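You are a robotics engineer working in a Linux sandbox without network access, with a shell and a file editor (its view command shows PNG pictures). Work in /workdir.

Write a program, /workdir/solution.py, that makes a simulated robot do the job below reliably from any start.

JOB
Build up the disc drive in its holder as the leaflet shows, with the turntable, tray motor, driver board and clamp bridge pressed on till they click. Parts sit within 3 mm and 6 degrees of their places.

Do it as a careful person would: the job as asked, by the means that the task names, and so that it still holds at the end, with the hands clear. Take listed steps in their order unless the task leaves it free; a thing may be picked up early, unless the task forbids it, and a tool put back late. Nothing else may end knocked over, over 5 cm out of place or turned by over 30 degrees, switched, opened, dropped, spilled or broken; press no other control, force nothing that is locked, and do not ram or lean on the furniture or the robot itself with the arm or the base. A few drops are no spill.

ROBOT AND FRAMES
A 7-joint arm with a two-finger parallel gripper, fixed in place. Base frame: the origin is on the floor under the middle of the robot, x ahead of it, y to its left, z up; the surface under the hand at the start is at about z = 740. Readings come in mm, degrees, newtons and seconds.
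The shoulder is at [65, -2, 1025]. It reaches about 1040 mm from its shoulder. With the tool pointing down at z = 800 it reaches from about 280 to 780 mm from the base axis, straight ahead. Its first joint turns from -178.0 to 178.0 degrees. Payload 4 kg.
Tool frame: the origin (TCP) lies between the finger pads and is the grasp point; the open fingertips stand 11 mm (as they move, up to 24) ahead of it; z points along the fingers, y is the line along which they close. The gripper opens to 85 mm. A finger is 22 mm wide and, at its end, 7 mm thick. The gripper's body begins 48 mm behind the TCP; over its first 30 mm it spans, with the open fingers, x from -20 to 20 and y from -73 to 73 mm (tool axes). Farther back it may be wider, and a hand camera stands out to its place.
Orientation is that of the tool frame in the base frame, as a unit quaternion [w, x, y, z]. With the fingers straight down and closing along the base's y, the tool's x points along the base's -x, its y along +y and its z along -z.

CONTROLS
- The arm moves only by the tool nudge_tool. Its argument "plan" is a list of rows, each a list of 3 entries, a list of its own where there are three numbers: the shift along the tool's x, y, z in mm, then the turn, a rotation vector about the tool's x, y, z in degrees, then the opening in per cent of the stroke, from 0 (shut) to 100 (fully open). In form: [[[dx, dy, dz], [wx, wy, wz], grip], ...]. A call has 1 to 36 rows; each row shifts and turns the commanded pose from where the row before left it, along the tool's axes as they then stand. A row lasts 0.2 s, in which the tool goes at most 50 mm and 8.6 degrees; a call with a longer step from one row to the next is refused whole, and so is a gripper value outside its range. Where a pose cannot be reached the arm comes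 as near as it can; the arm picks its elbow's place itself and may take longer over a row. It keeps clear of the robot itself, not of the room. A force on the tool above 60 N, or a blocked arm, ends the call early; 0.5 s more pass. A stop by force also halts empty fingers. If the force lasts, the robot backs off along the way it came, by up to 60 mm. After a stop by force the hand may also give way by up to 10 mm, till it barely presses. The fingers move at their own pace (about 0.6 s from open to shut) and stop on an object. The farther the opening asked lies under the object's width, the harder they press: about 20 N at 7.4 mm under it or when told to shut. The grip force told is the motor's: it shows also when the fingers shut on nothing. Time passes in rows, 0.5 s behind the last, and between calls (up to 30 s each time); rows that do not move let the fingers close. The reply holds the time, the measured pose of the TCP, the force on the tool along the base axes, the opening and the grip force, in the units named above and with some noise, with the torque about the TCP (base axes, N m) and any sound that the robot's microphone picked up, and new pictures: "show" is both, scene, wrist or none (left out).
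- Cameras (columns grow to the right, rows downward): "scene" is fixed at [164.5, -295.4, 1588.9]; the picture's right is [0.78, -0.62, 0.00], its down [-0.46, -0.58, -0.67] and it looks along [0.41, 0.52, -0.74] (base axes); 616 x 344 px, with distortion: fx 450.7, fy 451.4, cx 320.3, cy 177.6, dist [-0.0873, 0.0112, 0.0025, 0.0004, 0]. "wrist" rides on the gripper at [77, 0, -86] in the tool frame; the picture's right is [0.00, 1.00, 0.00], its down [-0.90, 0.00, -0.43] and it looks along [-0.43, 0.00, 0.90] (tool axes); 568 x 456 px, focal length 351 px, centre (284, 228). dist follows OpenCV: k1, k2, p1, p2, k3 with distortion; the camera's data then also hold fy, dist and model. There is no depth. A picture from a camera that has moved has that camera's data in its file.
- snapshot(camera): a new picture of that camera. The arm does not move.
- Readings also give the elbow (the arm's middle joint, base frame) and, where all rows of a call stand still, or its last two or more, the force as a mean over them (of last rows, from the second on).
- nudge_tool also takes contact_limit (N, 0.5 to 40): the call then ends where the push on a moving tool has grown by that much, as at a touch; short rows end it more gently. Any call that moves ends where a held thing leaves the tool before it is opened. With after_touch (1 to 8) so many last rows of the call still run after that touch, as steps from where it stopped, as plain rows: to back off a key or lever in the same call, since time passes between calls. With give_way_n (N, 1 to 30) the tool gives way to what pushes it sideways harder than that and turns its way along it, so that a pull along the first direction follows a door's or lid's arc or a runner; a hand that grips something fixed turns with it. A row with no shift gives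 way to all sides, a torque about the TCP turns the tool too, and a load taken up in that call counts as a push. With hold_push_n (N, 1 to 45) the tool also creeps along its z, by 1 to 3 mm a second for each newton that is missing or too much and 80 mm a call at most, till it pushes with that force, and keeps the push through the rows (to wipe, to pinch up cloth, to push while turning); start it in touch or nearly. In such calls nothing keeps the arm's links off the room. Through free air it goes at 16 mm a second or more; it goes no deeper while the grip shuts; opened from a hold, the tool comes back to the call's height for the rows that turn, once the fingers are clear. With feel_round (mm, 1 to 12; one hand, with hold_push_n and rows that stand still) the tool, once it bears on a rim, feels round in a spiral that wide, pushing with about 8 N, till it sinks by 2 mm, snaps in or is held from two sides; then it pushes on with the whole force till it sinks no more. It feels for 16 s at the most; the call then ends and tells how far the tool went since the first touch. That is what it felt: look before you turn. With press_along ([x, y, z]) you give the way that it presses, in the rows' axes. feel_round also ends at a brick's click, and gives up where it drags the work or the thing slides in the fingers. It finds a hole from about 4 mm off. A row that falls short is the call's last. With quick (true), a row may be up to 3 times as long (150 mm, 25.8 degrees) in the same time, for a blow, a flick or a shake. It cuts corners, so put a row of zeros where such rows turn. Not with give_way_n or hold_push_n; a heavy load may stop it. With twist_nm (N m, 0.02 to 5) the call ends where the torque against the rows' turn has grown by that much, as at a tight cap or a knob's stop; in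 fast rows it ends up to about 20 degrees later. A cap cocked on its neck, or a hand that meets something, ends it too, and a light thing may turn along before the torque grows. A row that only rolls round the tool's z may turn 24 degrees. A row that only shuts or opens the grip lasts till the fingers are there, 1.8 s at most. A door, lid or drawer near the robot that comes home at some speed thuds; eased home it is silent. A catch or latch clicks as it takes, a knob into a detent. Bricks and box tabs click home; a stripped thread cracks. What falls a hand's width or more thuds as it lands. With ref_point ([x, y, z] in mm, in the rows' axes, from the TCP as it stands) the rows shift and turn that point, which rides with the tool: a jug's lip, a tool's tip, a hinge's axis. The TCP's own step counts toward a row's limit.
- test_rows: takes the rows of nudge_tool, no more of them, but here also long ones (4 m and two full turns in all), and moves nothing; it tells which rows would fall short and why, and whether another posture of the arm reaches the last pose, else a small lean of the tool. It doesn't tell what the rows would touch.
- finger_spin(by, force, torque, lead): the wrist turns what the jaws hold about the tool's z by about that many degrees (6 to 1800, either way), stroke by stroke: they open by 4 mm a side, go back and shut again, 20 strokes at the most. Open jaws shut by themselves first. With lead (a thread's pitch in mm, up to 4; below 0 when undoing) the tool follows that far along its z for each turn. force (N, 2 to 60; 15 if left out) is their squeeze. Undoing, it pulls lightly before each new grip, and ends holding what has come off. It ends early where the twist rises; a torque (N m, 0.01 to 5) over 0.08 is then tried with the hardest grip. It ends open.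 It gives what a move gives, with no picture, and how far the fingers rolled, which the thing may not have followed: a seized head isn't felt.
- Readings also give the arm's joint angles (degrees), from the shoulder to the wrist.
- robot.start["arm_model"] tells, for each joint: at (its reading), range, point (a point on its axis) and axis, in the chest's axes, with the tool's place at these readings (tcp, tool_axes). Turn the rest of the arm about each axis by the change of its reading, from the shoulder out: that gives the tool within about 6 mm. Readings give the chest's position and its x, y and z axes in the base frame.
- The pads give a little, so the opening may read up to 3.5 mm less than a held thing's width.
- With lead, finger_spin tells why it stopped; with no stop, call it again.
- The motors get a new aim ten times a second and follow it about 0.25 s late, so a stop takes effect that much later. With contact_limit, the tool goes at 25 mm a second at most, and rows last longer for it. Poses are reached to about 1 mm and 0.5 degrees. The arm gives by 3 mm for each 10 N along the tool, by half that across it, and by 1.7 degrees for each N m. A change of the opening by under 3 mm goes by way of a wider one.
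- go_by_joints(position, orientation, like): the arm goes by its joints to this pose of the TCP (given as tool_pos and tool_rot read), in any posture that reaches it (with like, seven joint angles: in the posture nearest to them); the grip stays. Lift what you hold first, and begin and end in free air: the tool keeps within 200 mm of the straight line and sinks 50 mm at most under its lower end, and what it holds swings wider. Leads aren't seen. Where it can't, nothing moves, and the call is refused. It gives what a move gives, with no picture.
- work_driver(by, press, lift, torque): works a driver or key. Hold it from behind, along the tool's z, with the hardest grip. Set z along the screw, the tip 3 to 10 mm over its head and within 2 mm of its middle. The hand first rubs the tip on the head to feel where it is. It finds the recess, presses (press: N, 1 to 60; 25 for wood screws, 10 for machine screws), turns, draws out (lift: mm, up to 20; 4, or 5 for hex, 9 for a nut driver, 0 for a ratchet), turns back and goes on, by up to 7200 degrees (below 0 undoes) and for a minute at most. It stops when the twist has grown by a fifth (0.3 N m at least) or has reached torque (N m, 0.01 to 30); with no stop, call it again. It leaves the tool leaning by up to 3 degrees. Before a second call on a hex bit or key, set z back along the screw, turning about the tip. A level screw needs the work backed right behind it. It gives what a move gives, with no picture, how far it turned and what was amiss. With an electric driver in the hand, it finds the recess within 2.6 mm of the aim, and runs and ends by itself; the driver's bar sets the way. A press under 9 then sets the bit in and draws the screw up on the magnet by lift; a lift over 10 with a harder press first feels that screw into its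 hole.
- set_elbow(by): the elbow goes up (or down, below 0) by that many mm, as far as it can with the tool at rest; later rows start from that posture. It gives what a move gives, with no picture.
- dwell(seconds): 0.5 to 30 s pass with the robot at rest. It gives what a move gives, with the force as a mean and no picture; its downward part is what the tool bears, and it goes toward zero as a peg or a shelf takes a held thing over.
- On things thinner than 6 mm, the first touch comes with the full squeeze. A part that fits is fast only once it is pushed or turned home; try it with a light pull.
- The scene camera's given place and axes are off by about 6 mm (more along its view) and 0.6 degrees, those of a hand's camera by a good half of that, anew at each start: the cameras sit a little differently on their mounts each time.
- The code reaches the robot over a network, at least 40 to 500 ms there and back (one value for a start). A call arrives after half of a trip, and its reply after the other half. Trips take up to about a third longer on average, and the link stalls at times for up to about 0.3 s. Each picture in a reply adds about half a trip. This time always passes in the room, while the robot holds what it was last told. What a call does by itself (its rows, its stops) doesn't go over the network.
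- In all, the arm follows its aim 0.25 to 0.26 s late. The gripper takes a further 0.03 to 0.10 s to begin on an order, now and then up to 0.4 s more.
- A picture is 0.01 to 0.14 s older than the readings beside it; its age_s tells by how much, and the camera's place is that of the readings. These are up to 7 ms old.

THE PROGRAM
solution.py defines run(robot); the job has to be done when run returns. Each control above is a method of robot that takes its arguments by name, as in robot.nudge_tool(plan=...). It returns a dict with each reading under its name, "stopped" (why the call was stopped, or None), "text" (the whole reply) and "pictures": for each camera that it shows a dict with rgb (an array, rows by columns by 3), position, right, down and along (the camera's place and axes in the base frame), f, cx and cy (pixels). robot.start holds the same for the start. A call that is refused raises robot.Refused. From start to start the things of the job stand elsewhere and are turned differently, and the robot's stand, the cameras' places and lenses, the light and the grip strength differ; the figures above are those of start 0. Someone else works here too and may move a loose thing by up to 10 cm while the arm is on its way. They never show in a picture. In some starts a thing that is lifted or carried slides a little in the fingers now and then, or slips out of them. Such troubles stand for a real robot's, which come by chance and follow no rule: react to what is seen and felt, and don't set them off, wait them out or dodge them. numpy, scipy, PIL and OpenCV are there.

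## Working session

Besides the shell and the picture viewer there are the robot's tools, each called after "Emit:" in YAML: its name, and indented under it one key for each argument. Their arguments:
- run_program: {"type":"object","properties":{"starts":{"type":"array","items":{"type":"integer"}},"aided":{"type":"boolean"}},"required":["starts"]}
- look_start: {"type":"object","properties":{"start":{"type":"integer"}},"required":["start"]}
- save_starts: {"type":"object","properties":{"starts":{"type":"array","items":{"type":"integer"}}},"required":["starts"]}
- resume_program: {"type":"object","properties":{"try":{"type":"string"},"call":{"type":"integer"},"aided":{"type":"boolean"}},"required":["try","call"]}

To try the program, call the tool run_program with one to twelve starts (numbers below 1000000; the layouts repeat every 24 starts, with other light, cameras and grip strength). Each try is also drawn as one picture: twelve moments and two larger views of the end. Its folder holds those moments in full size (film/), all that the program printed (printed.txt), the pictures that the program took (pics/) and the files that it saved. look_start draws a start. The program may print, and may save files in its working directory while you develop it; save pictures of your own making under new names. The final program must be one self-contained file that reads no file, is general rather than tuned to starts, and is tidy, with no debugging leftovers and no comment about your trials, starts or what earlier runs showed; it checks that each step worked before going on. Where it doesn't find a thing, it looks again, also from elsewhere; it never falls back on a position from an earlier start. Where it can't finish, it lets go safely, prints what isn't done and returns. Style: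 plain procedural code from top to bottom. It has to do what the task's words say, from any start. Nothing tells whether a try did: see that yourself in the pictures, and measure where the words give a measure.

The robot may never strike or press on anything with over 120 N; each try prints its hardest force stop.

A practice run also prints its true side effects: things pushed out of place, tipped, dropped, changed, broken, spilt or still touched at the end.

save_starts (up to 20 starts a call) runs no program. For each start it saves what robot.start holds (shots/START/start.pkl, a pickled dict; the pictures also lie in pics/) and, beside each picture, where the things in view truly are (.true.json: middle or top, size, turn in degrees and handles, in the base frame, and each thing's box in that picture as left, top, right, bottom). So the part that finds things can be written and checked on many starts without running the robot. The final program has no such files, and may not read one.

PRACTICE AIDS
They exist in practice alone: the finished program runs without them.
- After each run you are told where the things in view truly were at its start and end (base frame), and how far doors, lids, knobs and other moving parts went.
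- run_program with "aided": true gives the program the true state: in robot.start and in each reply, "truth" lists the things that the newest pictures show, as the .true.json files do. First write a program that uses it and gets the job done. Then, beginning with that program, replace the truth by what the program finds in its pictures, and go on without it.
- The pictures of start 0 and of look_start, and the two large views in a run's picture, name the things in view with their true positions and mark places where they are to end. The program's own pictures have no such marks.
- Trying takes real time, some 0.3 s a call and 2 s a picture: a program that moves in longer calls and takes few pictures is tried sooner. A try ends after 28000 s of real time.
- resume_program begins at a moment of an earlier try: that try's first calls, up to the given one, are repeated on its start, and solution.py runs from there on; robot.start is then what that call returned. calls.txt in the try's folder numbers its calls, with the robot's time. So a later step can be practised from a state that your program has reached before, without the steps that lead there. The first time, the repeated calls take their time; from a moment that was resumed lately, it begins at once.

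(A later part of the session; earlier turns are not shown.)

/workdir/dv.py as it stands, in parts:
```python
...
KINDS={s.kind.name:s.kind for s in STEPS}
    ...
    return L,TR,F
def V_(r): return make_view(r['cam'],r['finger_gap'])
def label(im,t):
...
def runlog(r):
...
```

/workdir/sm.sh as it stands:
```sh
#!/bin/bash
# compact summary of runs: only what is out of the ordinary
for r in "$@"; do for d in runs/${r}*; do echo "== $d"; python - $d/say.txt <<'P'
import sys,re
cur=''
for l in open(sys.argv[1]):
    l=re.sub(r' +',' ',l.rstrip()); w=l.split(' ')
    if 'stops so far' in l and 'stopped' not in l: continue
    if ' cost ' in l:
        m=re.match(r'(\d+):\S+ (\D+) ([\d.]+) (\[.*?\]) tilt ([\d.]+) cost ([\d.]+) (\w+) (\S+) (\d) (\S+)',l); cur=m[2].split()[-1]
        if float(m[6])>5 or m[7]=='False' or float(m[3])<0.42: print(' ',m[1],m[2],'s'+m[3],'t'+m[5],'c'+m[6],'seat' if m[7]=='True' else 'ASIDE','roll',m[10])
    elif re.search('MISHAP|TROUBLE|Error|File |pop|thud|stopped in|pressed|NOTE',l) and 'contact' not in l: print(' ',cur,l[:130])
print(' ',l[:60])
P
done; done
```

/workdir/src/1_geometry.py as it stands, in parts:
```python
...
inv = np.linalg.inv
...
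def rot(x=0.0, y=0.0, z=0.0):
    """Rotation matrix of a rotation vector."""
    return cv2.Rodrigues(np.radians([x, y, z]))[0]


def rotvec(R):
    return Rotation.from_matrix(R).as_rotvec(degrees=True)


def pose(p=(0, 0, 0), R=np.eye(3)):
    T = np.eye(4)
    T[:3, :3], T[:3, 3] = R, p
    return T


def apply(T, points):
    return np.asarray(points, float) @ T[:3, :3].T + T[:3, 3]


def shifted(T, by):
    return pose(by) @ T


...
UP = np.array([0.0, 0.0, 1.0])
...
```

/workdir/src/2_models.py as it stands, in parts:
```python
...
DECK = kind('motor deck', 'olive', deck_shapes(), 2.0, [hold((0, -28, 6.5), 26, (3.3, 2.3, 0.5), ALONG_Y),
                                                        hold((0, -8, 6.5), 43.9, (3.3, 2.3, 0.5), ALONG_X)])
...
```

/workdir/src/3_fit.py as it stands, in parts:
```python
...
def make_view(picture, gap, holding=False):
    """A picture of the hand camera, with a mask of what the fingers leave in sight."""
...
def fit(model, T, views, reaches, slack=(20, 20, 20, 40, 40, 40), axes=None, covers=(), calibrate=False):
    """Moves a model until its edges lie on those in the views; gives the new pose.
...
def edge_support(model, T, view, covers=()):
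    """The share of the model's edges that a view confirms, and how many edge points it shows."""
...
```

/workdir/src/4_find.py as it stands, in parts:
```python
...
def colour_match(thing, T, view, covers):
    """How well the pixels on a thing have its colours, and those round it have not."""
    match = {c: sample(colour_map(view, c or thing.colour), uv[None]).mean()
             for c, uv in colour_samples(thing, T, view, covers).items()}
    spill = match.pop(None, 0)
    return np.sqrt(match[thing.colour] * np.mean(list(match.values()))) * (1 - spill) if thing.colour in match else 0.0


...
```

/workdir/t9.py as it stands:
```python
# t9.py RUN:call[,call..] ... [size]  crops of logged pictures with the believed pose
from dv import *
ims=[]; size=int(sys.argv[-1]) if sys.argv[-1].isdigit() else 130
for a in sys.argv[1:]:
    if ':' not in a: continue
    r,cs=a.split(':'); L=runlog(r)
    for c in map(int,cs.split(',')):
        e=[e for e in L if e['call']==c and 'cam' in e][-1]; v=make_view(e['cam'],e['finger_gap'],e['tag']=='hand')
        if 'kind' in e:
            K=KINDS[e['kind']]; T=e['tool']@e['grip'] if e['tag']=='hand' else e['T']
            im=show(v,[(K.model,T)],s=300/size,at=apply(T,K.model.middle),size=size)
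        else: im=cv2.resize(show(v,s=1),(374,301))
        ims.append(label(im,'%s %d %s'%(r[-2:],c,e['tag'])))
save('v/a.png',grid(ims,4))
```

Emit:
run_program:
  starts: [24,25,26,29,36,41]

```text
start 24: the program ran to its end; ended at 1236 s after 441 calls; force stops 0; side effects: none; picture: runs/020_start24/film.png
truly, at the start (base frame, mm): orange damper middle [366.0, 367.0, 745.0], turned -132.0 degrees; orange damper middle [753.0, 100.0, 745.0], turned 79.0 degrees; blue damper middle [428.0, 175.0, 745.0], turned 175.0 degrees; blue damper middle [403.0, 135.0, 745.0], turned 7.0 degrees; motor deck middle [568.0, 535.0, 765.0], turned 90.0 degrees; guide rod middle [682.0, 85.0, 750.0], turned -68.0 degrees; laser sled middle [603.0, 204.0, 751.0], turned -169.0 degrees; large gear middle [766.0, 5.0, 746.0], turned -49.0 degrees; double gear middle [518.0, 95.0, 757.0], turned 18.0 degrees; disc clamper middle [535.0, 185.0, 757.0], turned 103.0 degrees; turntable middle [737.0, 305.0, 746.0], turned 114.0 degrees; tray motor middle [464.0, 15.0, 753.0], turned 93.0 degrees; driver board middle [680.0, 38.0, 762.0], turned -90.0 degrees; clamp bridge middle [678.0, 492.0, 762.0], turned -90.0 degrees; red plug middle [475.0, -106.0, 746.0], turned 90.0 degrees; white plug middle [516.0, -92.0, 746.0], turned 90.0 degrees
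truly, at the end (base frame, mm): orange damper middle [550.0, 262.0, 753.0], turned 73.0 degrees; motor deck middle [594.0, 301.0, 768.0], turned -90.0 degrees; guide rod middle [614.0, 318.0, 767.0], turned -90.0 degrees; guide rod middle [614.0, 283.0, 767.0], turned -90.0 degrees; laser sled middle [613.0, 300.0, 771.0], turned -90.0 degrees; large gear middle [512.0, 270.0, 754.0], turned -19.0 degrees; double gear middle [512.0, 297.0, 757.0], turned 28.0 degrees; disc clamper middle [566.0, 300.0, 795.0], turned 83.0 degrees; turntable middle [566.0, 301.0, 777.0], turned 125.0 degrees; tray motor middle [512.0, 319.0, 758.0], turned 129.0 degrees; driver board middle [512.0, 345.0, 762.0], turned -89.0 degrees; clamp bridge middle [566.0, 300.0, 792.0], turned -90.0 degrees; drive frame middle [570.0, 300.0, 770.0], turned -90.0 degrees; parts board middle [595.0, 95.0, 751.0], turned -90.0 degrees; parts board middle [613.0, 492.0, 749.0], turned -90.0 degrees; white plug middle [516.0, -92.0, 746.0], turned 90.0 degrees
Trying again: the motor deck is not between the fingers
Trying again: the arm was stopped on its way
The drive is built up.

start 25: the program ran to its end; ended at 1026 s after 388 calls; force stops 0; side effects: none; picture: runs/020_start25/film.png
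truly, at the start (base frame, mm): orange damper middle [430.0, 167.0, 745.0], turned -74.0 degrees; orange damper middle [884.0, -5.0, 745.0], turned -45.0 degrees; blue damper middle [591.0, 54.0, 753.0], turned 55.0 degrees; blue damper middle [536.0, 178.0, 745.0], turned -94.0 degrees; motor deck middle [557.0, 495.0, 767.0], turned 105.0 degrees; guide rod middle [703.0, -33.0, 742.0], turned 136.0 degrees; guide rod middle [654.0, 126.0, 750.0], turned 98.0 degrees; laser sled middle [875.0, 57.0, 748.0], turned 82.0 degrees; large gear middle [503.0, 335.0, 746.0], turned -100.0 degrees; double gear middle [482.0, -47.0, 749.0], turned 53.0 degrees; disc clamper middle [637.0, -34.0, 749.0], turned -63.0 degrees; turntable middle [484.0, 178.0, 746.0], turned -26.0 degrees; tray motor middle [757.0, 101.0, 757.0], turned -90.0 degrees; driver board middle [780.0, 38.0, 762.0], turned -90.0 degrees; clamp bridge middle [667.0, 476.0, 762.0], turned -118.0 degrees
truly, at the end (base frame, mm): motor deck middle [694.0, 300.0, 768.0], turned -90.0 degrees; guide rod middle [713.0, 317.0, 767.0], turned 90.0 degrees; guide rod middle [714.0, 283.0, 767.0], turned -90.0 degrees; laser sled middle [714.0, 299.0, 771.0], turned -90.0 degrees; large gear middle [612.0, 270.0, 754.0], turned -119.0 degrees; double gear middle [518.0, 179.0, 749.0], turned 19.0 degrees; disc clamper middle [637.0, -34.0, 749.0], turned -63.0 degrees; turntable middle [666.0, 300.0, 777.0], turned -10.0 degrees; tray motor middle [612.0, 319.0, 758.0], turned -108.0 degrees; driver board middle [780.0, 38.0, 762.0], turned -90.0 degrees; clamp bridge middle [667.0, 476.0, 762.0], turned -118.0 degrees; drive frame middle [670.0, 300.0, 770.0], turned -90.0 degrees; parts board middle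 [695.0, 95.0, 751.0], turned -90.0 degrees; parts board middle [610.0, 507.0, 749.0], turned -118.0 degrees; disc drive leaflet middle [972.0, 344.0, 873.0], turned -95.0 degrees; white plug middle [616.0, -92.0, 746.0], turned 90.0 degrees
Trying again: the guide rod is not between the fingers
Trying again: the arm was stopped on its way
Trying again: the fingers met something on the way down
Trying again: the fingers met something on the way down
Trying again: the fingers met something on the way down
Trying again: the fingers met something on the way down
Trying again: the fingers met something on the way down
Trying again: the fingers met something on the way down
Trying again: the fingers met something on the way down
Trying again: the fingers met something on the way down
Stopped, because the double gear could not be put in. Not built in: double gear, driver board, clamp bridge, disc clamper.

start 26: the program ran to its end; ended at 386 s after 171 calls; force stops 0; side effects: none; picture: runs/020_start26/film.png
truly, at the start (base frame, mm): orange damper middle [653.0, -40.0, 753.0], turned -48.0 degrees; orange damper middle [711.0, -192.0, 745.0], turned -39.0 degrees; blue damper middle [421.0, 61.0, 745.0], turned -159.0 degrees; blue damper middle [593.0, 6.0, 753.0], turned -164.0 degrees; motor deck middle [481.0, 402.0, 761.0], turned 118.0 degrees; guide rod middle [541.0, -174.0, 747.0], turned -12.0 degrees; guide rod middle [564.0, -78.0, 750.0], turned 99.0 degrees; laser sled middle [741.0, 157.0, 748.0], turned 108.0 degrees; large gear middle [434.0, 133.0, 746.0], turned 4.0 degrees; double gear middle [418.0, -101.0, 749.0], turned 97.0 degrees; disc clamper middle [438.0, -22.0, 749.0], turned -59.0 degrees; turntable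 middle [528.0, 52.0, 746.0], turned -95.0 degrees; tray motor middle [627.0, 25.0, 757.0], turned -176.0 degrees; driver board middle [708.0, -116.0, 762.0], turned -88.0 degrees; clamp bridge middle [609.0, 397.0, 762.0], turned -64.0 degrees; white plug middle [516.0, -242.0, 746.0], turned 90.0 degrees
truly, at the end (base frame, mm): orange damper middle [550.0, 188.0, 753.0], turned -9.0 degrees; orange damper middle [550.0, 112.0, 753.0], turned -51.0 degrees; blue damper middle [638.0, 188.0, 754.0], turned -169.0 degrees; blue damper middle [638.0, 112.0, 753.0], turned -157.0 degrees; motor deck middle [588.0, 145.0, 774.0], turned -103.0 degrees; guide rod middle [541.0, -174.0, 747.0], turned -5.0 degrees; guide rod middle [564.0, -78.0, 750.0], turned 99.0 degrees; laser sled middle [741.0, 157.0, 748.0], turned 108.0 degrees; large gear middle [434.0, 133.0, 746.0], turned 4.0 degrees; double gear middle [418.0, -101.0, 749.0], turned 97.0 degrees; disc clamper middle [438.0, -22.0, 749.0], turned -59.0 degrees; turntable middle [528.0, 52.0, 746.0], turned -95.0 degrees; tray motor middle [627.0, 25.0, 757.0], turned -176.0 degrees; driver board middle [708.0, -116.0, 762.0], turned -88.0 degrees; clamp bridge middle [609.0, 397.0, 762.0], turned -64.0 degrees; drive frame middle [570.0, 150.0, 770.0], turned -90.0 degrees
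Trying again: the blue damper is not between the fingers
Trying again: the blue damper is no longer where it was seen
Trying again: the fingers met something on the way down
Trying again: the fingers met something on the way down
Trying again: the motor deck has slid in the fingers
Stopped, because the arm was stopped on its way. Not built in: motor deck, guide rod, guide rod, laser sled, turntable, large gear, tray motor, double gear, driver board, clamp bridge, disc clamper.

start 29: the program ran to its end; ended at 988 s after 389 calls; force stops 0; side effects: none; picture: runs/020_start29/film.png
truly, at the start (base frame, mm): orange damper middle [610.0, 52.0, 753.0], turned -98.0 degrees; orange damper middle [700.0, 246.0, 745.0], turned -90.0 degrees; blue damper middle [781.0, -95.0, 745.0], turned -11.0 degrees; blue damper middle [689.0, -80.0, 745.0], turned -23.0 degrees; motor deck middle [523.0, 430.0, 764.0], turned 166.0 degrees; guide rod middle [584.0, -118.0, 742.0], turned 137.0 degrees; guide rod middle [339.0, 98.0, 742.0], turned 40.0 degrees; laser sled middle [371.0, -59.0, 748.0], turned 119.0 degrees; large gear middle [336.0, 139.0, 746.0], turned -32.0 degrees; double gear middle [409.0, 122.0, 749.0], turned 164.0 degrees; disc clamper middle [655.0, 66.0, 757.0], turned -25.0 degrees; turntable middle [785.0, 7.0, 746.0], turned 152.0 degrees; tray motor middle [502.0, 157.0, 754.0], turned 63.0 degrees; driver board middle [686.0, 2.0, 762.0], turned -89.0 degrees; clamp bridge middle [630.0, 500.0, 762.0], turned -78.0 degrees; red plug middle [475.0, -156.0, 746.0], turned 90.0 degrees
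truly, at the end (base frame, mm): motor deck middle [593.0, 251.0, 768.0], turned -90.0 degrees; guide rod middle [613.0, 268.0, 767.0], turned 90.0 degrees; guide rod middle [613.0, 234.0, 767.0], turned 90.0 degrees; laser sled middle [613.0, 251.0, 771.0], turned -89.0 degrees; large gear middle [512.0, 221.0, 754.0], turned -22.0 degrees; double gear middle [512.0, 247.0, 757.0], turned 155.0 degrees; disc clamper middle [566.0, 251.0, 795.0], turned -65.0 degrees; turntable middle [565.0, 251.0, 777.0], turned -88.0 degrees; tray motor middle [512.0, 270.0, 758.0], turned -101.0 degrees; driver board middle [512.0, 295.0, 762.0], turned -89.0 degrees; clamp bridge middle [566.0, 251.0, 792.0], turned -90.0 degrees; drive frame middle [570.0, 251.0, 770.0], turned -90.0 degrees; parts board middle [599.0, 57.0, 751.0], turned -89.0 degrees; parts board middle [566.0, 486.0, 749.0], turned -78.0 degrees; disc drive leaflet middle [850.0, 266.0, 873.0], turned -88.0 degrees; white plug middle [516.0, -142.0, 746.0], turned 90.0 degrees
The drive is built up.

start 36: the program ran to its end; ended at 1064 s after 406 calls; force stops 0; side effects: none; picture: runs/020_start36/film.png
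truly, at the start (base frame, mm): orange damper middle [403.0, 167.0, 745.0], turned 129.0 degrees; orange damper middle [431.0, -137.0, 745.0], turned 29.0 degrees; blue damper middle [437.0, 322.0, 745.0], turned 115.0 degrees; blue damper middle [768.0, -84.0, 745.0], turned -175.0 degrees; motor deck middle [574.0, 416.0, 759.0], turned -127.0 degrees; guide rod middle [744.0, -50.0, 742.0], turned -157.0 degrees; guide rod middle [733.0, -187.0, 742.0], turned 102.0 degrees; laser sled middle [422.0, 39.0, 748.0], turned 139.0 degrees; large gear middle [728.0, 92.0, 746.0], turned 71.0 degrees; double gear middle [638.0, -18.0, 757.0], turned 57.0 degrees; disc clamper middle [655.0, -198.0, 749.0], turned 50.0 degrees; turntable middle [398.0, -222.0, 746.0], turned -77.0 degrees; tray motor middle [497.0, 21.0, 757.0], turned -75.0 degrees; driver board middle [680.0, -112.0, 762.0], turned -90.0 degrees; clamp bridge middle [683.0, 332.0, 762.0], turned -85.0 degrees; drive frame middle [570.0, 150.0, 770.0], turned -90.0 degrees
truly, at the end (base frame, mm): motor deck middle [594.0, 150.0, 768.0], turned -90.0 degrees; guide rod middle [614.0, 133.0, 767.0], turned -91.0 degrees; guide rod middle [614.0, 167.0, 767.0], turned 90.0 degrees; laser sled middle [614.0, 151.0, 771.0], turned -90.0 degrees; large gear middle [512.0, 120.0, 754.0], turned 71.0 degrees; double gear middle [512.0, 147.0, 757.0], turned -163.0 degrees; disc clamper middle [566.0, 151.0, 795.0], turned 40.0 degrees; tray motor middle [512.0, 170.0, 758.0], turned 15.0 degrees; driver board middle [512.0, 195.0, 762.0], turned -90.0 degrees; clamp bridge middle [566.0, 150.0, 792.0], turned -90.0 degrees; drive frame middle [570.0, 150.0, 770.0], turned -90.0 degrees; parts board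 middle [595.0, -55.0, 751.0], turned -90.0 degrees; parts board middle [618.0, 327.0, 749.0], turned -85.0 degrees; disc drive leaflet middle [879.0, 167.0, 873.0], turned -91.0 degrees; white plug middle [516.0, -242.0, 746.0], turned 90.0 degrees; orange plug middle [598.0, -240.0, 746.0], turned 90.0 degrees
Trying again: the guide rod has slid in the fingers
The drive is built up.

start 41: the program ran to its end; ended at 1202 s after 467 calls; force stops 0; side effects: none; picture: runs/020_start41/film.png
truly, at the start (base frame, mm): orange damper middle [724.0, 192.0, 745.0], turned -52.0 degrees; orange damper middle [513.0, -14.0, 753.0], turned 8.0 degrees; blue damper middle [737.0, 344.0, 745.0], turned -62.0 degrees; blue damper middle [635.0, 118.0, 753.0], turned 77.0 degrees; motor deck middle [368.0, 459.0, 764.0], turned 6.0 degrees; guide rod middle [403.0, -23.0, 742.0], turned -157.0 degrees; guide rod middle [606.0, -102.0, 742.0], turned -175.0 degrees; laser sled middle [797.0, -63.0, 748.0], turned -151.0 degrees; large gear middle [433.0, 120.0, 746.0], turned 164.0 degrees; double gear middle [591.0, 87.0, 757.0], turned -19.0 degrees; disc clamper middle [557.0, 135.0, 757.0], turned 87.0 degrees; turntable middle [513.0, -80.0, 746.0], turned -171.0 degrees; tray motor middle [435.0, 291.0, 750.0], turned 117.0 degrees; driver board middle [680.0, -12.0, 762.0], turned -90.0 degrees; clamp bridge middle [543.0, 461.0, 762.0], turned -78.0 degrees; red plug middle [475.0, -156.0, 746.0], turned 90.0 degrees
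truly, at the end (base frame, mm): motor deck middle [595.0, 250.0, 768.0], turned -90.0 degrees; guide rod middle [615.0, 267.0, 767.0], turned -91.0 degrees; guide rod middle [614.0, 233.0, 767.0], turned -90.0 degrees; laser sled middle [615.0, 250.0, 771.0], turned -90.0 degrees; large gear middle [512.0, 220.0, 754.0], turned 154.0 degrees; double gear middle [512.0, 247.0, 757.0], turned 12.0 degrees; disc clamper middle [567.0, 251.0, 795.0], turned 78.0 degrees; tray motor middle [512.0, 270.0, 758.0], turned 177.0 degrees; driver board middle [512.0, 295.0, 762.0], turned -90.0 degrees; clamp bridge middle [566.0, 250.0, 792.0], turned -90.0 degrees; drive frame middle [570.0, 250.0, 770.0], turned -90.0 degrees; parts board middle [597.0, 45.0, 751.0], turned -90.0 degrees; parts board middle [480.0, 448.0, 749.0], turned -78.0 degrees; disc drive leaflet middle [872.0, 276.0, 873.0], turned -89.0 degrees; white plug middle [516.0, -142.0, 746.0], turned 90.0 degrees; orange plug middle [598.0, -140.0, 746.0], turned 90.0 degrees
Trying again: the blue damper has slid in the fingers
Trying again: the orange damper has slid in the fingers
Trying again: the orange damper has slid in the fingers
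Trying again: the fingers met something on the way down
Trying again: the fingers met something on the way down
Trying again: the laser sled is no longer where it was seen
The drive is built up.
```

```bash
cd /workdir; ./sm.sh 020 | cut -c1-150; grep -h "in hand" runs/020*/say.txt | awk '{print $5}' | sort -n | head -20 | tr '\n' ' '
```

```text
== runs/020_start24
  damper 106:270/34 >> the tool went since the first touch: [-0.3, 0.9, -0.2] stopped in row 10: it sank and bears again, or is held from t
  deck 119:326/58 MISHAP the motor deck is not between the fingers
  186 laser sled s0.48 t15.60 c3.66 ASIDE roll 0
  287 tray motor s0.41 t25.87 c0.34 ASIDE roll 0
  motor 294:841/214 >> stopped in row 7: the held thing left the tool; the commanded pose is now the measured one
  motor 294:841/214 MISHAP the arm was stopped on its way
  332 tray motor s0.40 t0.00 c2.29 seat roll 0
  motor 352:1001/261 pressed 5 [ 0.67 0.29 -1.26]
  board 388:1105/285 >> the tool went since the first touch: [-0.9, -3.1, -7.7] heard: snap stopped in row 10: it sank and bears again, or
  bridge 417:1182/306 pressed 5 [-0.67 0.21 -6.92]
  439:1232/313 seated 0.75 0.55 [0.48 0.16 0.69] [-0.08 0.24 0
== runs/020_start25
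  rod 160:438/144 MISHAP the guide rod is not between the fingers
  186 laser sled s0.60 t0.00 c3.97 ASIDE roll 0
  gear 286:755/237 >> stopped in row 16: the held thing left the tool; the commanded pose is now the measured on
  gear 286:755/237 MISHAP the arm was stopped on its way
  294 double gear s0.63 t179.57 c156.69 ASIDE roll 0
  gear 301:796/252 MISHAP the fingers met something on the way down
  306 double gear s0.65 t179.63 c157.12 ASIDE roll 0
  gear 313:822/257 MISHAP the fingers met something on the way down
  318 double gear s0.64 t179.50 c156.28 ASIDE roll 0
  gear 323:853/270 MISHAP the fingers met something on the way down
  328 double gear s0.66 t179.58 c152.82 ASIDE roll 0
  gear 335:879/275 MISHAP the fingers met something on the way down
  341 double gear s0.62 t179.52 c153.28 ASIDE roll 0
  gear 346:913/288 MISHAP the fingers met something on the way down
  352 double gear s0.63 t179.57 c157.34 ASIDE roll 0
  gear 359:948/300 MISHAP the fingers met something on the way down
  364 double gear s0.63 t179.54 c149.44 ASIDE roll 0
  gear 371:982/311 MISHAP the fingers met something on the way down
  377 double gear s0.58 t179.61 c156.98 ASIDE roll 0
  gear 384:1017/322 MISHAP the fingers met something on the way down
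  gear 386:1020/322 TROUBLE the double gear could not be put in
  386:1020/322 TROUBLE the double gear could not be put in
== runs/020_start26
  damper 63:149/27 MISHAP the blue damper is not between the fingers
  damper 69:163/28 MISHAP the blue damper is no longer where it was seen
  deck 141:320/52 MISHAP the fingers met something on the way down
  deck 154:347/56 MISHAP the fingers met something on the way down
  deck 168:380/60 MISHAP the motor deck has slid in the fingers
  deck 169:382/60 >> stopped in row 5: the held thing left the tool; the commanded pose is now the measured one
  deck 169:382/60 TROUBLE the arm was stopped on its way
  169:382/60 TROUBLE the arm was stopped on its way
== runs/020_start29
  damper 51:121/25 >> the tool went since the first touch: [-1.5, -0.6, -17.7] stopped in row 10: it sank and bears again, or is held from 
  139 guide rod s0.62 t0.00 c24.97 seat roll 0
  270 tray motor s0.42 t37.73 c0.84 ASIDE roll 0
  motor 308:774/240 pressed 5 [-1.38 -0.49 -1.1 ]
  387:984/317 seated 0.81 0.62 [-0.17 -0.15 0.58] [-0.09 -0.03
== runs/020_start36
  damper 88:213/31 >> the tool went since the first touch: [1.0, -1.6, -0.2] stopped in row 10: it sank and bears again, or is held from tw
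  135 guide rod s0.99 t0.00 c7.10 ASIDE roll 0
  rod 161:391/69 MISHAP the guide rod has slid in the fingers
  238 laser sled s0.34 t0.00 c0.78 seat roll 0
  motor 321:813/202 pressed 5 [-0.62 0.74 -1.16]
  404:1060/294 seated 0.66 0.50 [-0.81 -0.01 0.37] [ 0. 0.54 -
== runs/020_start41
  damper 60:146/31 MISHAP the blue damper has slid in the fingers
  damper 97:217/36 MISHAP the orange damper has slid in the fingers
  damper 129:281/43 MISHAP the orange damper has slid in the fingers
  deck 165:377/80 MISHAP the fingers met something on the way down
  deck 205:499/134 MISHAP the fingers met something on the way down
  280 guide rod s0.36 t0.00 c3.02 seat roll 0
  sled 302:796/261 MISHAP the laser sled is no longer where it was seen
  465:1198/397 seated 0.63 0.46 [-0.57 0.67 -0.07] [-0.57 1. -
0.22 0.28 0.32 0.35 0.38 0.40 0.42 0.43 0.43 0.44 0.45 0.45 0.47 0.48 0.48 0.48 0.49 0.50 0.50 0.50 
```

```bash
cd /workdir; s(){ echo "== $1"; awk -F: -v a=$2 -v b=$3 '$1>=a && $1<=b' runs/$1/say.txt | tr -s ' ' | cut -c1-170; }; s 020_start41 50 62; s 020_start41 88 98;  s 020_start41 120 130; s 020_start41 158 166; s 020_start41 198 206; s 020_start26 55 70; s 020_start26 134 170; s 020_start24 110 130; s 020_start24 285 300; s 020_start25 150 161; s 020_start25 276 295;  s 020_start36 135 162
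```

```text
== 020_start41
52:127/31 blue damper 0.62 [737.71 343.71 745.46] tilt 0.00 cost 2.70 True 14.60 6 0 (-100.00 [15.76 -2.78 0. ]) (0.02 [-0.01 16.02 0. ])
53:137/31 before grip 0.31
58:143/31 down False [ 0.71 -2.46 -1.24]
59:144/31 shut 14.80 [-0.8, -0.4, 0.3]
60:146/31 in hand 14.80 0.38 [-0.69 -0.05 -0.01]
60:146/31 MISHAP the blue damper has slid in the fingers
62:155/32 aside [ 1.11 1.67 -0.24]
== 020_start41
89:203/36 orange damper 0.74 [724.86 192.85 745.46] tilt 0.00 cost 3.24 True 14.60 6 0 (70.00 [-7.52 2.74 0. ]) (40.02 [-5.15 6.15 0. ])
90:208/36 before grip 0.25
95:213/36 down False [ 0.5 -0.13 -0.86]
96:215/36 shut 14.70 [-0.1, 0.0, -0.5]
97:217/36 in hand 14.70 0.28 [0.16 0.06 0. ]
97:217/36 MISHAP the orange damper has slid in the fingers
== 020_start41
121:261/39 seated 0.65 0.53 [-0.45 -0.25 0.88] [-0.09 -0.26 0. ]
121:261/39 ---- checkpoint 3
124:271/43 orange damper 0.73 [513.66 -13.47 753.47] tilt 0.00 cost 1.88 True 14.60 6 0 (-0.00 [-0. -0. 0.]) (-59.98 [-0.01 0.02 0. ])
125:274/43 before grip 0.36
127:277/43 down False [-1.26 0.27 0.1 ]
128:279/43 shut 14.90 [0.2, 0.6, 2.2]
129:281/43 in hand 14.90 0.32 [ 0.05 -0.07 0. ]
129:281/43 MISHAP the orange damper has slid in the fingers
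== 020_start41
158:352/79 motor deck 0.63 [368.52 459.55 764.09] tilt 18.54 cost 0.53 True 26 6 0 (5.61 [ 1.57 -18.47 0. ]) (-89.98 [-0.01 0.02 0. ])
159:370/80 before grip 0.52
164:376/80 down True [ 0.27 -0.49 6.51]
165:377/80 MISHAP the fingers met something on the way down
== 020_start41
198:474/134 motor deck 0.61 [368.41 459.63 763.98] tilt 18.49 cost 0.60 True 26 6 0 (-174.47 [ 1.65 -18.41 0. ]) (90.02 [-0.01 0.02 0. ])
199:492/134 before grip 0.41
204:498/134 down True [-0.61 -0.55 6.47]
205:499/134 MISHAP the fingers met something on the way down
== 020_start26
55:136/27 blue damper 0.84 [593.4 6.49 753.46] tilt 0.00 cost 1.72 True 14.60 6 0 (-0.00 [ 0. 8. -0.]) (0.02 [ 0.05 8. -0. ])
56:140/27 before grip 0.56
61:146/27 down False [-0.49 0.41 -0.11]
62:147/27 shut 14.80 [-0.1, -0.6, -0.1]
63:149/27 MISHAP the blue damper is not between the fingers
68:159/28 blue damper 0.85 [603.69 6.4 753.46] tilt 0.00 cost 1.75 True 14.60 6 0 (20.00 [-2.74 7.52 0. ]) (0.02 [ 0.05 8. -0. ])
69:163/28 before grip 0.00
69:163/28 MISHAP the blue damper is no longer where it was seen
== 020_start26
134:305/52 motor deck 0.74 [481.5 401.81 760.95] tilt 12.56 cost 0.52 True 26 6 0 (-61.90 [-11.28 -5.54 0. ]) (90.02 [ 0.05 0. -0. ])
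135:313/52 before grip 0.72
140:318/52 down True [-0.09 -0.4 6.28]
141:320/52 MISHAP the fingers met something on the way down
147:332/56 motor deck 0.75 [481.49 401.86 760.83] tilt 12.52 cost 0.55 True 26 6 0 (118.13 [-11.29 -5.41 0. ]) (-89.98 [ 0.05 0. -0. ])
148:339/56 before grip 0.55
153:345/56 down True [-0.31 0.05 6.35]
154:347/56 MISHAP the fingers met something on the way down
160:358/59 motor deck 0.75 [481.38 401.99 760.89] tilt 12.55 cost 3.03 True 26 6 0 (-61.98 [10.77 6.29 -0. ]) (90.02 [-24.95 -0.01 0. ])
161:365/59 before grip 0.76
165:370/59 down False [ 0.68 -0.87 -0.51]
166:372/59 shut 25.80 [0.1, -0.9, 0.7]
167:374/60 in hand 25.80 0.76 [-0.53 -0.17 0.05]
168:380/60 in hand 25.30 0.22 [ 0.02 0.16 -0. ]
168:380/60 MISHAP the motor deck has slid in the fingers
169:382/60 >> stopped in row 5: the held thing left the tool; the commanded pose is now the measured one
169:382/60 TROUBLE the arm was stopped on its way
== 020_start24
112:304/57 motor deck 0.66 [567.52 534.49 764.73] tilt 12.39 cost 2.96 True 26 6 0 (89.96 [12.61 -0.01 0. ]) (-89.96 [-25. 0.03 0. ])
113:310/57 before grip 0.58
116:315/57 down False [ 0.08 0.21 -0.49]
117:317/57 shut 25.70 [-0.4, -0.9, 1.3]
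118:319/58 in hand 25.70 0.80 [ 0.39 -0.45 0.09]
119:326/58 MISHAP the motor deck is not between the fingers
125:341/61 motor deck 0.79 [592.46 298.16 777.4 ] tilt 0.25 cost 0.27 True 26 6 0 (92.27 [ 0.22 -0.11 0. ]) (90.03 [-0. 0.05 0. ])
126:347/61 before grip 0.60
130:353/61 down False [-0.34 -0.48 0.54]
== 020_start24
287:818/214 tray motor 0.41 [463.55 14.79 753.79] tilt 25.87 cost 0.34 False 23.80 6 0 (-0.04 [ -0.01 -17.87 0. ]) (45.68 [-5.72 5.59 0. ])
288:830/214 before grip 0.32
291:835/214 down False [ 0.89 -0.8 -0.25]
292:837/214 shut 23.90 [-1.0, -0.8, -0.6]
293:839/214 in hand 23.90 0.56 [-0.44 -0.11 -0. ]
294:841/214 >> stopped in row 7: the held thing left the tool; the commanded pose is now the measured one
294:841/214 MISHAP the arm was stopped on its way
== 020_start25
152:393/115 seated True
152:393/115 ---- checkpoint 6
155:426/144 guide rod 0.67 [653.82 126.03 749.9 ] tilt 0.00 cost 0.05 True 4 6 0 (8.00 [ 0. -0. 0.]) (0.03 [-0. 0.01 0. ])
156:431/144 before grip 0.47
158:434/144 down True [ 0.28 -0.93 -0.44]
160:438/144 shut 0.20 [-0.4, 0.8, 6.6]
160:438/144 MISHAP the guide rod is not between the fingers
== 020_start25
277:723/226 seated 0.61 0.47 [-0.12 0.26 0.12] [ 0.39 -0.31 -0. ]
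277:723/226 ---- checkpoint 11
280:733/237 double gear 0.53 [482.52 -46.14 749.56] tilt 0.00 cost 0.43 True 34 6 0 (-10.00 [-0. -0. 0.]) (90.03 [ 0.04 0.01 -0. ])
281:746/237 before grip 0.62
283:748/237 down False [-0.41 0.04 -0.34]
284:750/237 shut 34.30 [0.5, 0.4, 0.6]
285:752/237 in hand 34.30 0.59 [-0.02 -0.19 0.01]
286:755/237 >> stopped in row 16: the held thing left the tool; the commanded pose is now the measured on
286:755/237 MISHAP the arm was stopped on its way
294:775/252 double gear 0.63 [518.13 178.77 749.67] tilt 179.57 cost 156.69 False 34 3 0 (12.89 [-7.71 33.7 0. ]) (123.79 [45.71 30.58 -0. ])
295:789/252 before grip 0.35
== 020_start36
135:330/65 guide rod 0.99 [ 732.67 -187.02 741.91] tilt 0.00 cost 7.10 False 4 6 0 (11.96 [ 7.25 -34.24 0. ]) (121.58 [29.82 18.33 -0. ])
136:339/65 before grip 0.37
141:346/65 down True [ 0.37 -0.96 -0.33]
143:349/66 shut 4.00 [1.0, 0.5, 2.4]
144:351/66 in hand 4.00 0.45 [-0.01 -0.44 -0.01]
146:359/66 aside [ 0.11 -0.26 -0.28]
152:373/69 guide rod 0.93 [357.57 260.03 741.91] tilt 0.00 cost 0.20 True 4 6 0 (122.96 [ 0. 0. -0.]) (-0.01 [ 0. 0.05 -0. ])
153:379/69 before grip 0.53
158:386/69 down True [-0.67 -0.53 -0.54]
160:389/69 shut 4.10 [1.3, 0.3, 3.0]
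161:391/69 in hand 4.10 0.35 [ 0. -0.09 0. ]
161:391/69 MISHAP the guide rod has slid in the fingers
```

```bash
cd /workdir; export OMP_NUM_THREADS=1 OPENBLAS_NUM_THREADS=1; python t9.py 020_start41:60,97,129 020_start36:161 020_start26:167,168 020_start25:156,295 020_start24:118,293 020_start25:285,294 200
```

```text
(no output)
```

View /workdir/v/a.png

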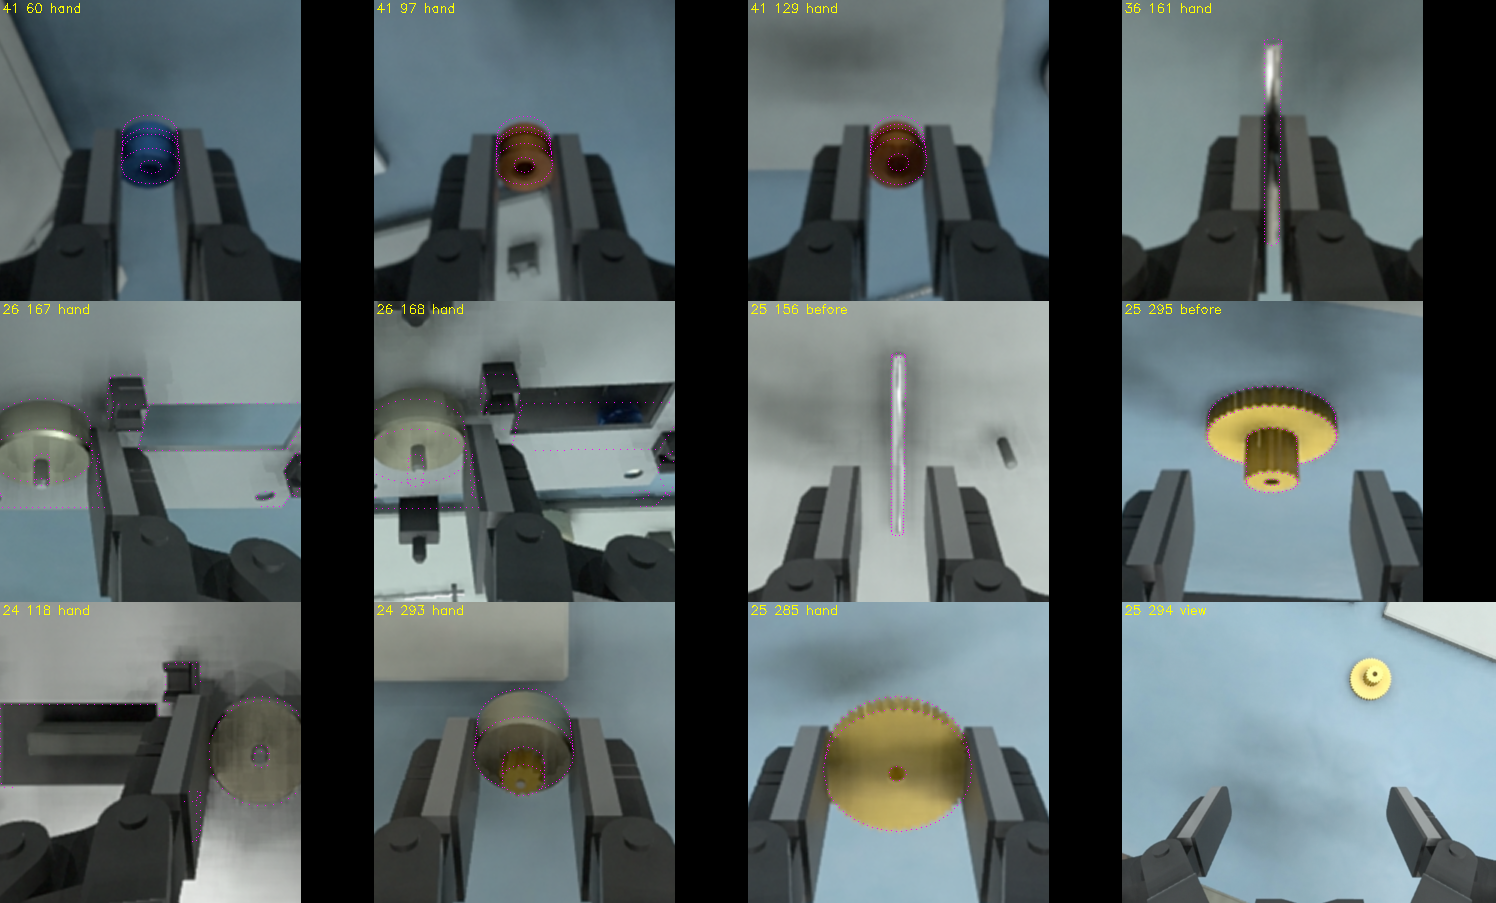

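```bash
cd /workdir; export OMP_NUM_THREADS=1 OPENBLAS_NUM_THREADS=1; cat > t22.py <<'E'
from dv import *
L=runlog('020_start26'); e=[e for e in L if e['call']==168][-1]; v=make_view(e['cam'],e['finger_gap'],True)
T0=e['tool']@e['grip']; pad=pose(apply(T0,(0,-28,6.5)),e['tool'][:3,:3]); res=[]
for x,z,t in product((-6,-3,0,3,6),(-4,0,4,8),(-10,0,10)):
    T=fit(DECK.model,pad@pose((x,0,z),rot(y=t))@inv(pad)@T0,[v],(5,4,3,2,1.5),(3,1,3,3,10,3),pad)
    D=inv(pad)@T@inv(T0)@pad; res.append((edge_support(DECK.model,T,v)[0],D[:3,3],rotvec(D[:3,:3]),pad[:3,:3]@D[:3,3]))
for r in sorted(res,key=lambda r:-r[0])[:4]: print(r)
print('gravity in tool',-e['tool'][2,:3])
E
python t22.py; grep -h -B1 "in hand" runs/020*/say.txt | grep "in hand" | tr -d '[]' | awk '{if ($6>0.9||$6<-0.9) print}' | head -20; sed -n '/^15[5-9] \|^160 /p' runs/020_start25/calls.txt | cut -c1-200; grep -A12 "^155:" runs/020_start25/say.txt | grep -v seated | head -3; grep -h "down True" runs/020*/say.txt | cut -c1-60 | tr '\n' ';'; grep -h "shut [04]\." runs/020*/say.txt | tr '\n' ';'
```

```text
(0.4977325558692339, array([2.05, 0.18, 4.24]), array([ 1.52, -0.35, -0.35]), array([ 0.22,  0.1 , -4.71]))
(0.4670260597414607, array([0.63, 0.3 , 5.25]), array([ 1.76,  0.2 , -0.44]), array([ 0.34, -1.61, -5.04]))
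(0.3630842430069335, array([3.07, 0.32, 7.61]), array([-0.32,  0.07,  0.22]), array([ 0.38, -0.38, -8.19]))
(0.3404739385292436, array([2.03, 0.31, 2.27]), array([-1.09, -0.65, -0.28]), array([ 0.34,  0.9 , -2.91]))
gravity in tool [ 0.42 -0.01  0.91]
208:552/179 in hand 28.30 0.61 -0.91 -0.31  0.01
155 426.1 s nudge_tool
156 431.3 s nudge_tool
157 432.5 s nudge_tool
158 434.4 s nudge_tool
159 436.0 s nudge_tool
160 437.7 s nudge_tool
155:426/144 guide rod 0.67 [653.82 126.03 749.9 ] tilt 0.00 cost 0.05 True 4 6 0 (8.00 [ 0. -0.  0.]) (0.03 [-0.    0.01  0.  ])
156:431/144 before grip 0.47
158:434/144 down True [ 0.28 -0.93 -0.44]
150:402/73 down True [-0.95  0.23 -0.64];158:434/144 down True [ 0.28 -0.93 -0.44];171:472/160 down True [-0.68 -0.2  -0.27];300:795/252 down True [ 0.6  -0.69  6.04];312:820/257 down True [-0.16 -0.21  5.98];322:852/270 down True [-0.5  -0.03  6.02];334:878/275 down True [-0.4  -0.24  5.83];345:912/288 down True [-0.32  0.04  5.75];358:946/300 down True [0.45 0.45 6.13];370:980/311 down True [-0.4   1.02  5.5 ];383:1016/322 down True [ 0.39 -0.73  5.93];140:318/52 down True [-0.09 -0.4   6.28];153:345/56 down True [-0.31  0.05  6.35];145:356/96 down True [-0.11  0.57 -0.07];166:437/142 down True [-0.67 -0.66 -0.34];141:346/65 down True [ 0.37 -0.96 -0.33];158:386/69 down True [-0.67 -0.53 -0.54];175:420/72 down True [ 0.95  0.52 -0.64];164:376/80 down True [ 0.27 -0.49  6.51];204:498/134 down True [-0.61 -0.55  6.47];236:583/163 down True [ 0.35  0.01 -0.44];286:744/239 down True [ 0.48 -0.65 -0.62];152:410/73 shut 4.20 [-0.1, 0.2, 2.4];173:483/104 shut 4.00 [-0.4, 1.7, 2.2];142:375/114 shut 4.30 [0.1, 0.4, -0.1];160:438/144 shut 0.20 [-0.4, 0.8, 6.6];173:475/160 shut 4.20 [-1.3, 1.7, 2.5];147:360/96 shut 4.20 [-1.0, 0.5, 3.0];143:349/66 shut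 4.00 [1.0, 0.5, 2.4];160:389/69 shut 4.10 [1.3, 0.3, 3.0];177:424/72 shut 4.10 [-0.8, 0.4, 4.3];238:586/163 shut 4.10 [-0.2, 0.7, 2.6];288:747/239 shut 4.10 [-1.1, 0.1, 4.7];
```

```bash
cd /workdir; export OMP_NUM_THREADS=1 OPENBLAS_NUM_THREADS=1; cat > t22.py <<'E'
from dv import *
import glob
S=np.arange(-1,9.1,0.5); rows=[]
for r in sorted(glob.glob('runs/020*')+glob.glob('runs/018*')):
    r=r[5:]; L=runlog(r); H=[e for e in L if e['tag']=='hand']
    for a,e in zip(H,H[1:]):
        if a['kind']!=e['kind'] or e['call']-a['call']>2 or e['kind']=='guide rod': continue
        K=KINDS[e['kind']]; v=make_view(e['cam'],e['finger_gap'],True); T=e['tool']@e['grip']; o=[]
        for fake in (0,2.5,4.5):
            Ts=[shifted(T,UP*(fake-s)) for s in S]
            ed=np.array([edge_support(K.model,t,v)[0] for t in Ts]); co=np.array([colour_match(K,t,v,()) for t in Ts])
            for sc in (ed,ed*(co+0.1)):
                o+= [S[sc.argmax()], sc.max()/sc[:5].max()]
        rows.append(o)
        if abs(o[0])>1 or abs(o[2])>1 or abs(o[8]-4.5)>1 or abs(o[10]-4.5)>1 or o[11]<1.3: print(r,e['call'],e['kind'],np.array(o))
rows=np.array(rows); print(len(rows)); print(np.percentile(rows,[0,5,25,50,95,100],axis=0))
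E
python t22.py
```

```text
018_start0 110 motor deck [1.5  1.04 1.5  1.05 4.   1.2  4.   1.29 6.   1.45 6.   1.67]
018_start0 185 laser sled [0.   1.   0.   1.   2.5  1.   2.5  1.03 4.5  1.11 4.5  1.26]
018_start0 365 driver board [2.5  1.03 0.5  1.   5.   1.63 3.   2.1  7.   1.84 5.   3.45]
018_start0 383 clamp bridge [ 2.    1.03 -0.5   1.    4.5   1.08  0.5   1.    6.5   1.15  2.5   1.16]
018_start1 104 orange damper [-1.    1.   -1.    1.    0.    1.    0.    1.    2.    1.04  2.    1.03]
020_start24 403 clamp bridge [1.   1.   1.   1.   3.5  1.06 3.5  1.11 5.5  1.04 5.5  1.13]
020_start25 269 tray motor [2.5  1.33 2.5  1.34 5.   1.4  5.   1.56 7.   1.52 7.   1.86]
020_start26 124 orange damper [-1.    1.   -1.    1.    0.5   1.    0.5   1.    2.5   1.53  2.5   1.66]
020_start26 168 motor deck [4.   1.94 4.   2.12 6.5  1.87 6.5  2.13 8.5  1.92 8.5  2.47]
020_start29 191 laser sled [6.5  1.06 1.5  1.01 9.   1.4  4.   1.37 6.   1.39 6.   1.71]
020_start29 208 turntable [-1.    1.   -1.    1.    1.    1.    1.    1.    3.    1.59  3.    1.67]
020_start29 359 clamp bridge [ 3.5   1.18  3.5   1.11  6.    1.11 -1.    1.    8.    1.11  1.    1.  ]
020_start41 319 laser sled [0.   1.   0.   1.   2.5  1.08 2.5  1.07 4.5  1.29 4.5  1.27]
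020_start41 377 tray motor [-1.    1.   -1.    1.    1.    1.    1.5   1.02  3.    1.76  3.5   1.88]
020_start41 438 clamp bridge [3.5  1.01 1.5  1.02 6.   1.1  4.   1.11 8.   1.1  6.   1.12]
93
[[-1.    1.   -1.    1.    0.    1.   -1.    1.    2.    1.04  1.    1.  ]
 [-1.    1.   -1.    1.    1.5   1.04  1.3   1.01  3.5   1.11  3.3   1.22]
 [-0.5   1.   -0.5   1.    2.    1.23  2.    1.22  4.    1.37  4.    1.69]
 [ 0.    1.    0.    1.    2.5   1.43  2.5   1.53  4.5   1.53  4.5   1.97]
 [ 2.5   1.03  1.5   1.02  5.    2.15  3.7   2.32  6.7   2.63  5.7   3.47]
 [ 6.5   1.94  4.    2.12  9.    2.97  6.5   3.03  8.5   3.62  8.5   4.68]]
```

```bash
cd /workdir; awk -F: '$1>=262 && $1<=277' runs/020_start25/say.txt | tr -s ' ' | cut -c1-150; git status 2>/dev/null | head -1; grep -n "lying" src/*.py | cut -c1-170
```

```text
266:704/225 down False [ 0.83 -0.03 -0.01]
267:706/225 shut 23.80 [-0.1, -0.1, 0.6]
268:708/225 in hand 23.80 0.62 [-0.26 0.13 0.01]
269:710/225 in hand 23.80 0.48 [0.36 0.12 0.01]
274:716/225 >> heard: snap
274:716/225 lowered [ 0.5 -0.18 1.38] [-0.4, 0.5, -0.6]
277:723/226 seated 0.61 0.47 [-0.12 0.26 0.12] [ 0.39 -0.31 -0. ]
277:723/226 ---- checkpoint 11
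src/2_models.py:48:def kind(name, colour, shapes, step, holds=(), turns=(0,), reversible=False, lying=np.eye(3)):
src/2_models.py:50:    reversible: either end may be up; lying: how it usually rests."""
src/2_models.py:52:                  reversible=reversible, lying=lying)
src/2_models.py:72:LEAFLET = kind('leaflet', 'white', [box(0, 156, 440, 316, -2, 3, 'white')], 6.0, lying=rot(x=59))
src/4_find.py:124:    T = pose(-thing.lying @ model.middle, thing.lying)
src/4_find.py:319:    """Fits the most promising guesses at a loose part, and the best one once more as lying level."""
src/4_find.py:346:        T = place @ pose(R=thing.lying) @ pose(-thing.model.middle)
src/4_find.py:393:    return [Record(kind=LEAFLET, T=pose((*(a + b) / 2, state.table_z), rot(z=heading(b - a)) @ LEAFLET.lying))]
src/6_grip.py:162:    lying = levelled(thing, pose(state.free_spot, rot(z=heading(state.free_spot - SHOULDER)) @ thing.lying))
src/6_grip.py:163:    later = plan_grip(Record(kind=thing, T=lying), widened(state.ground.heights), seat)
```

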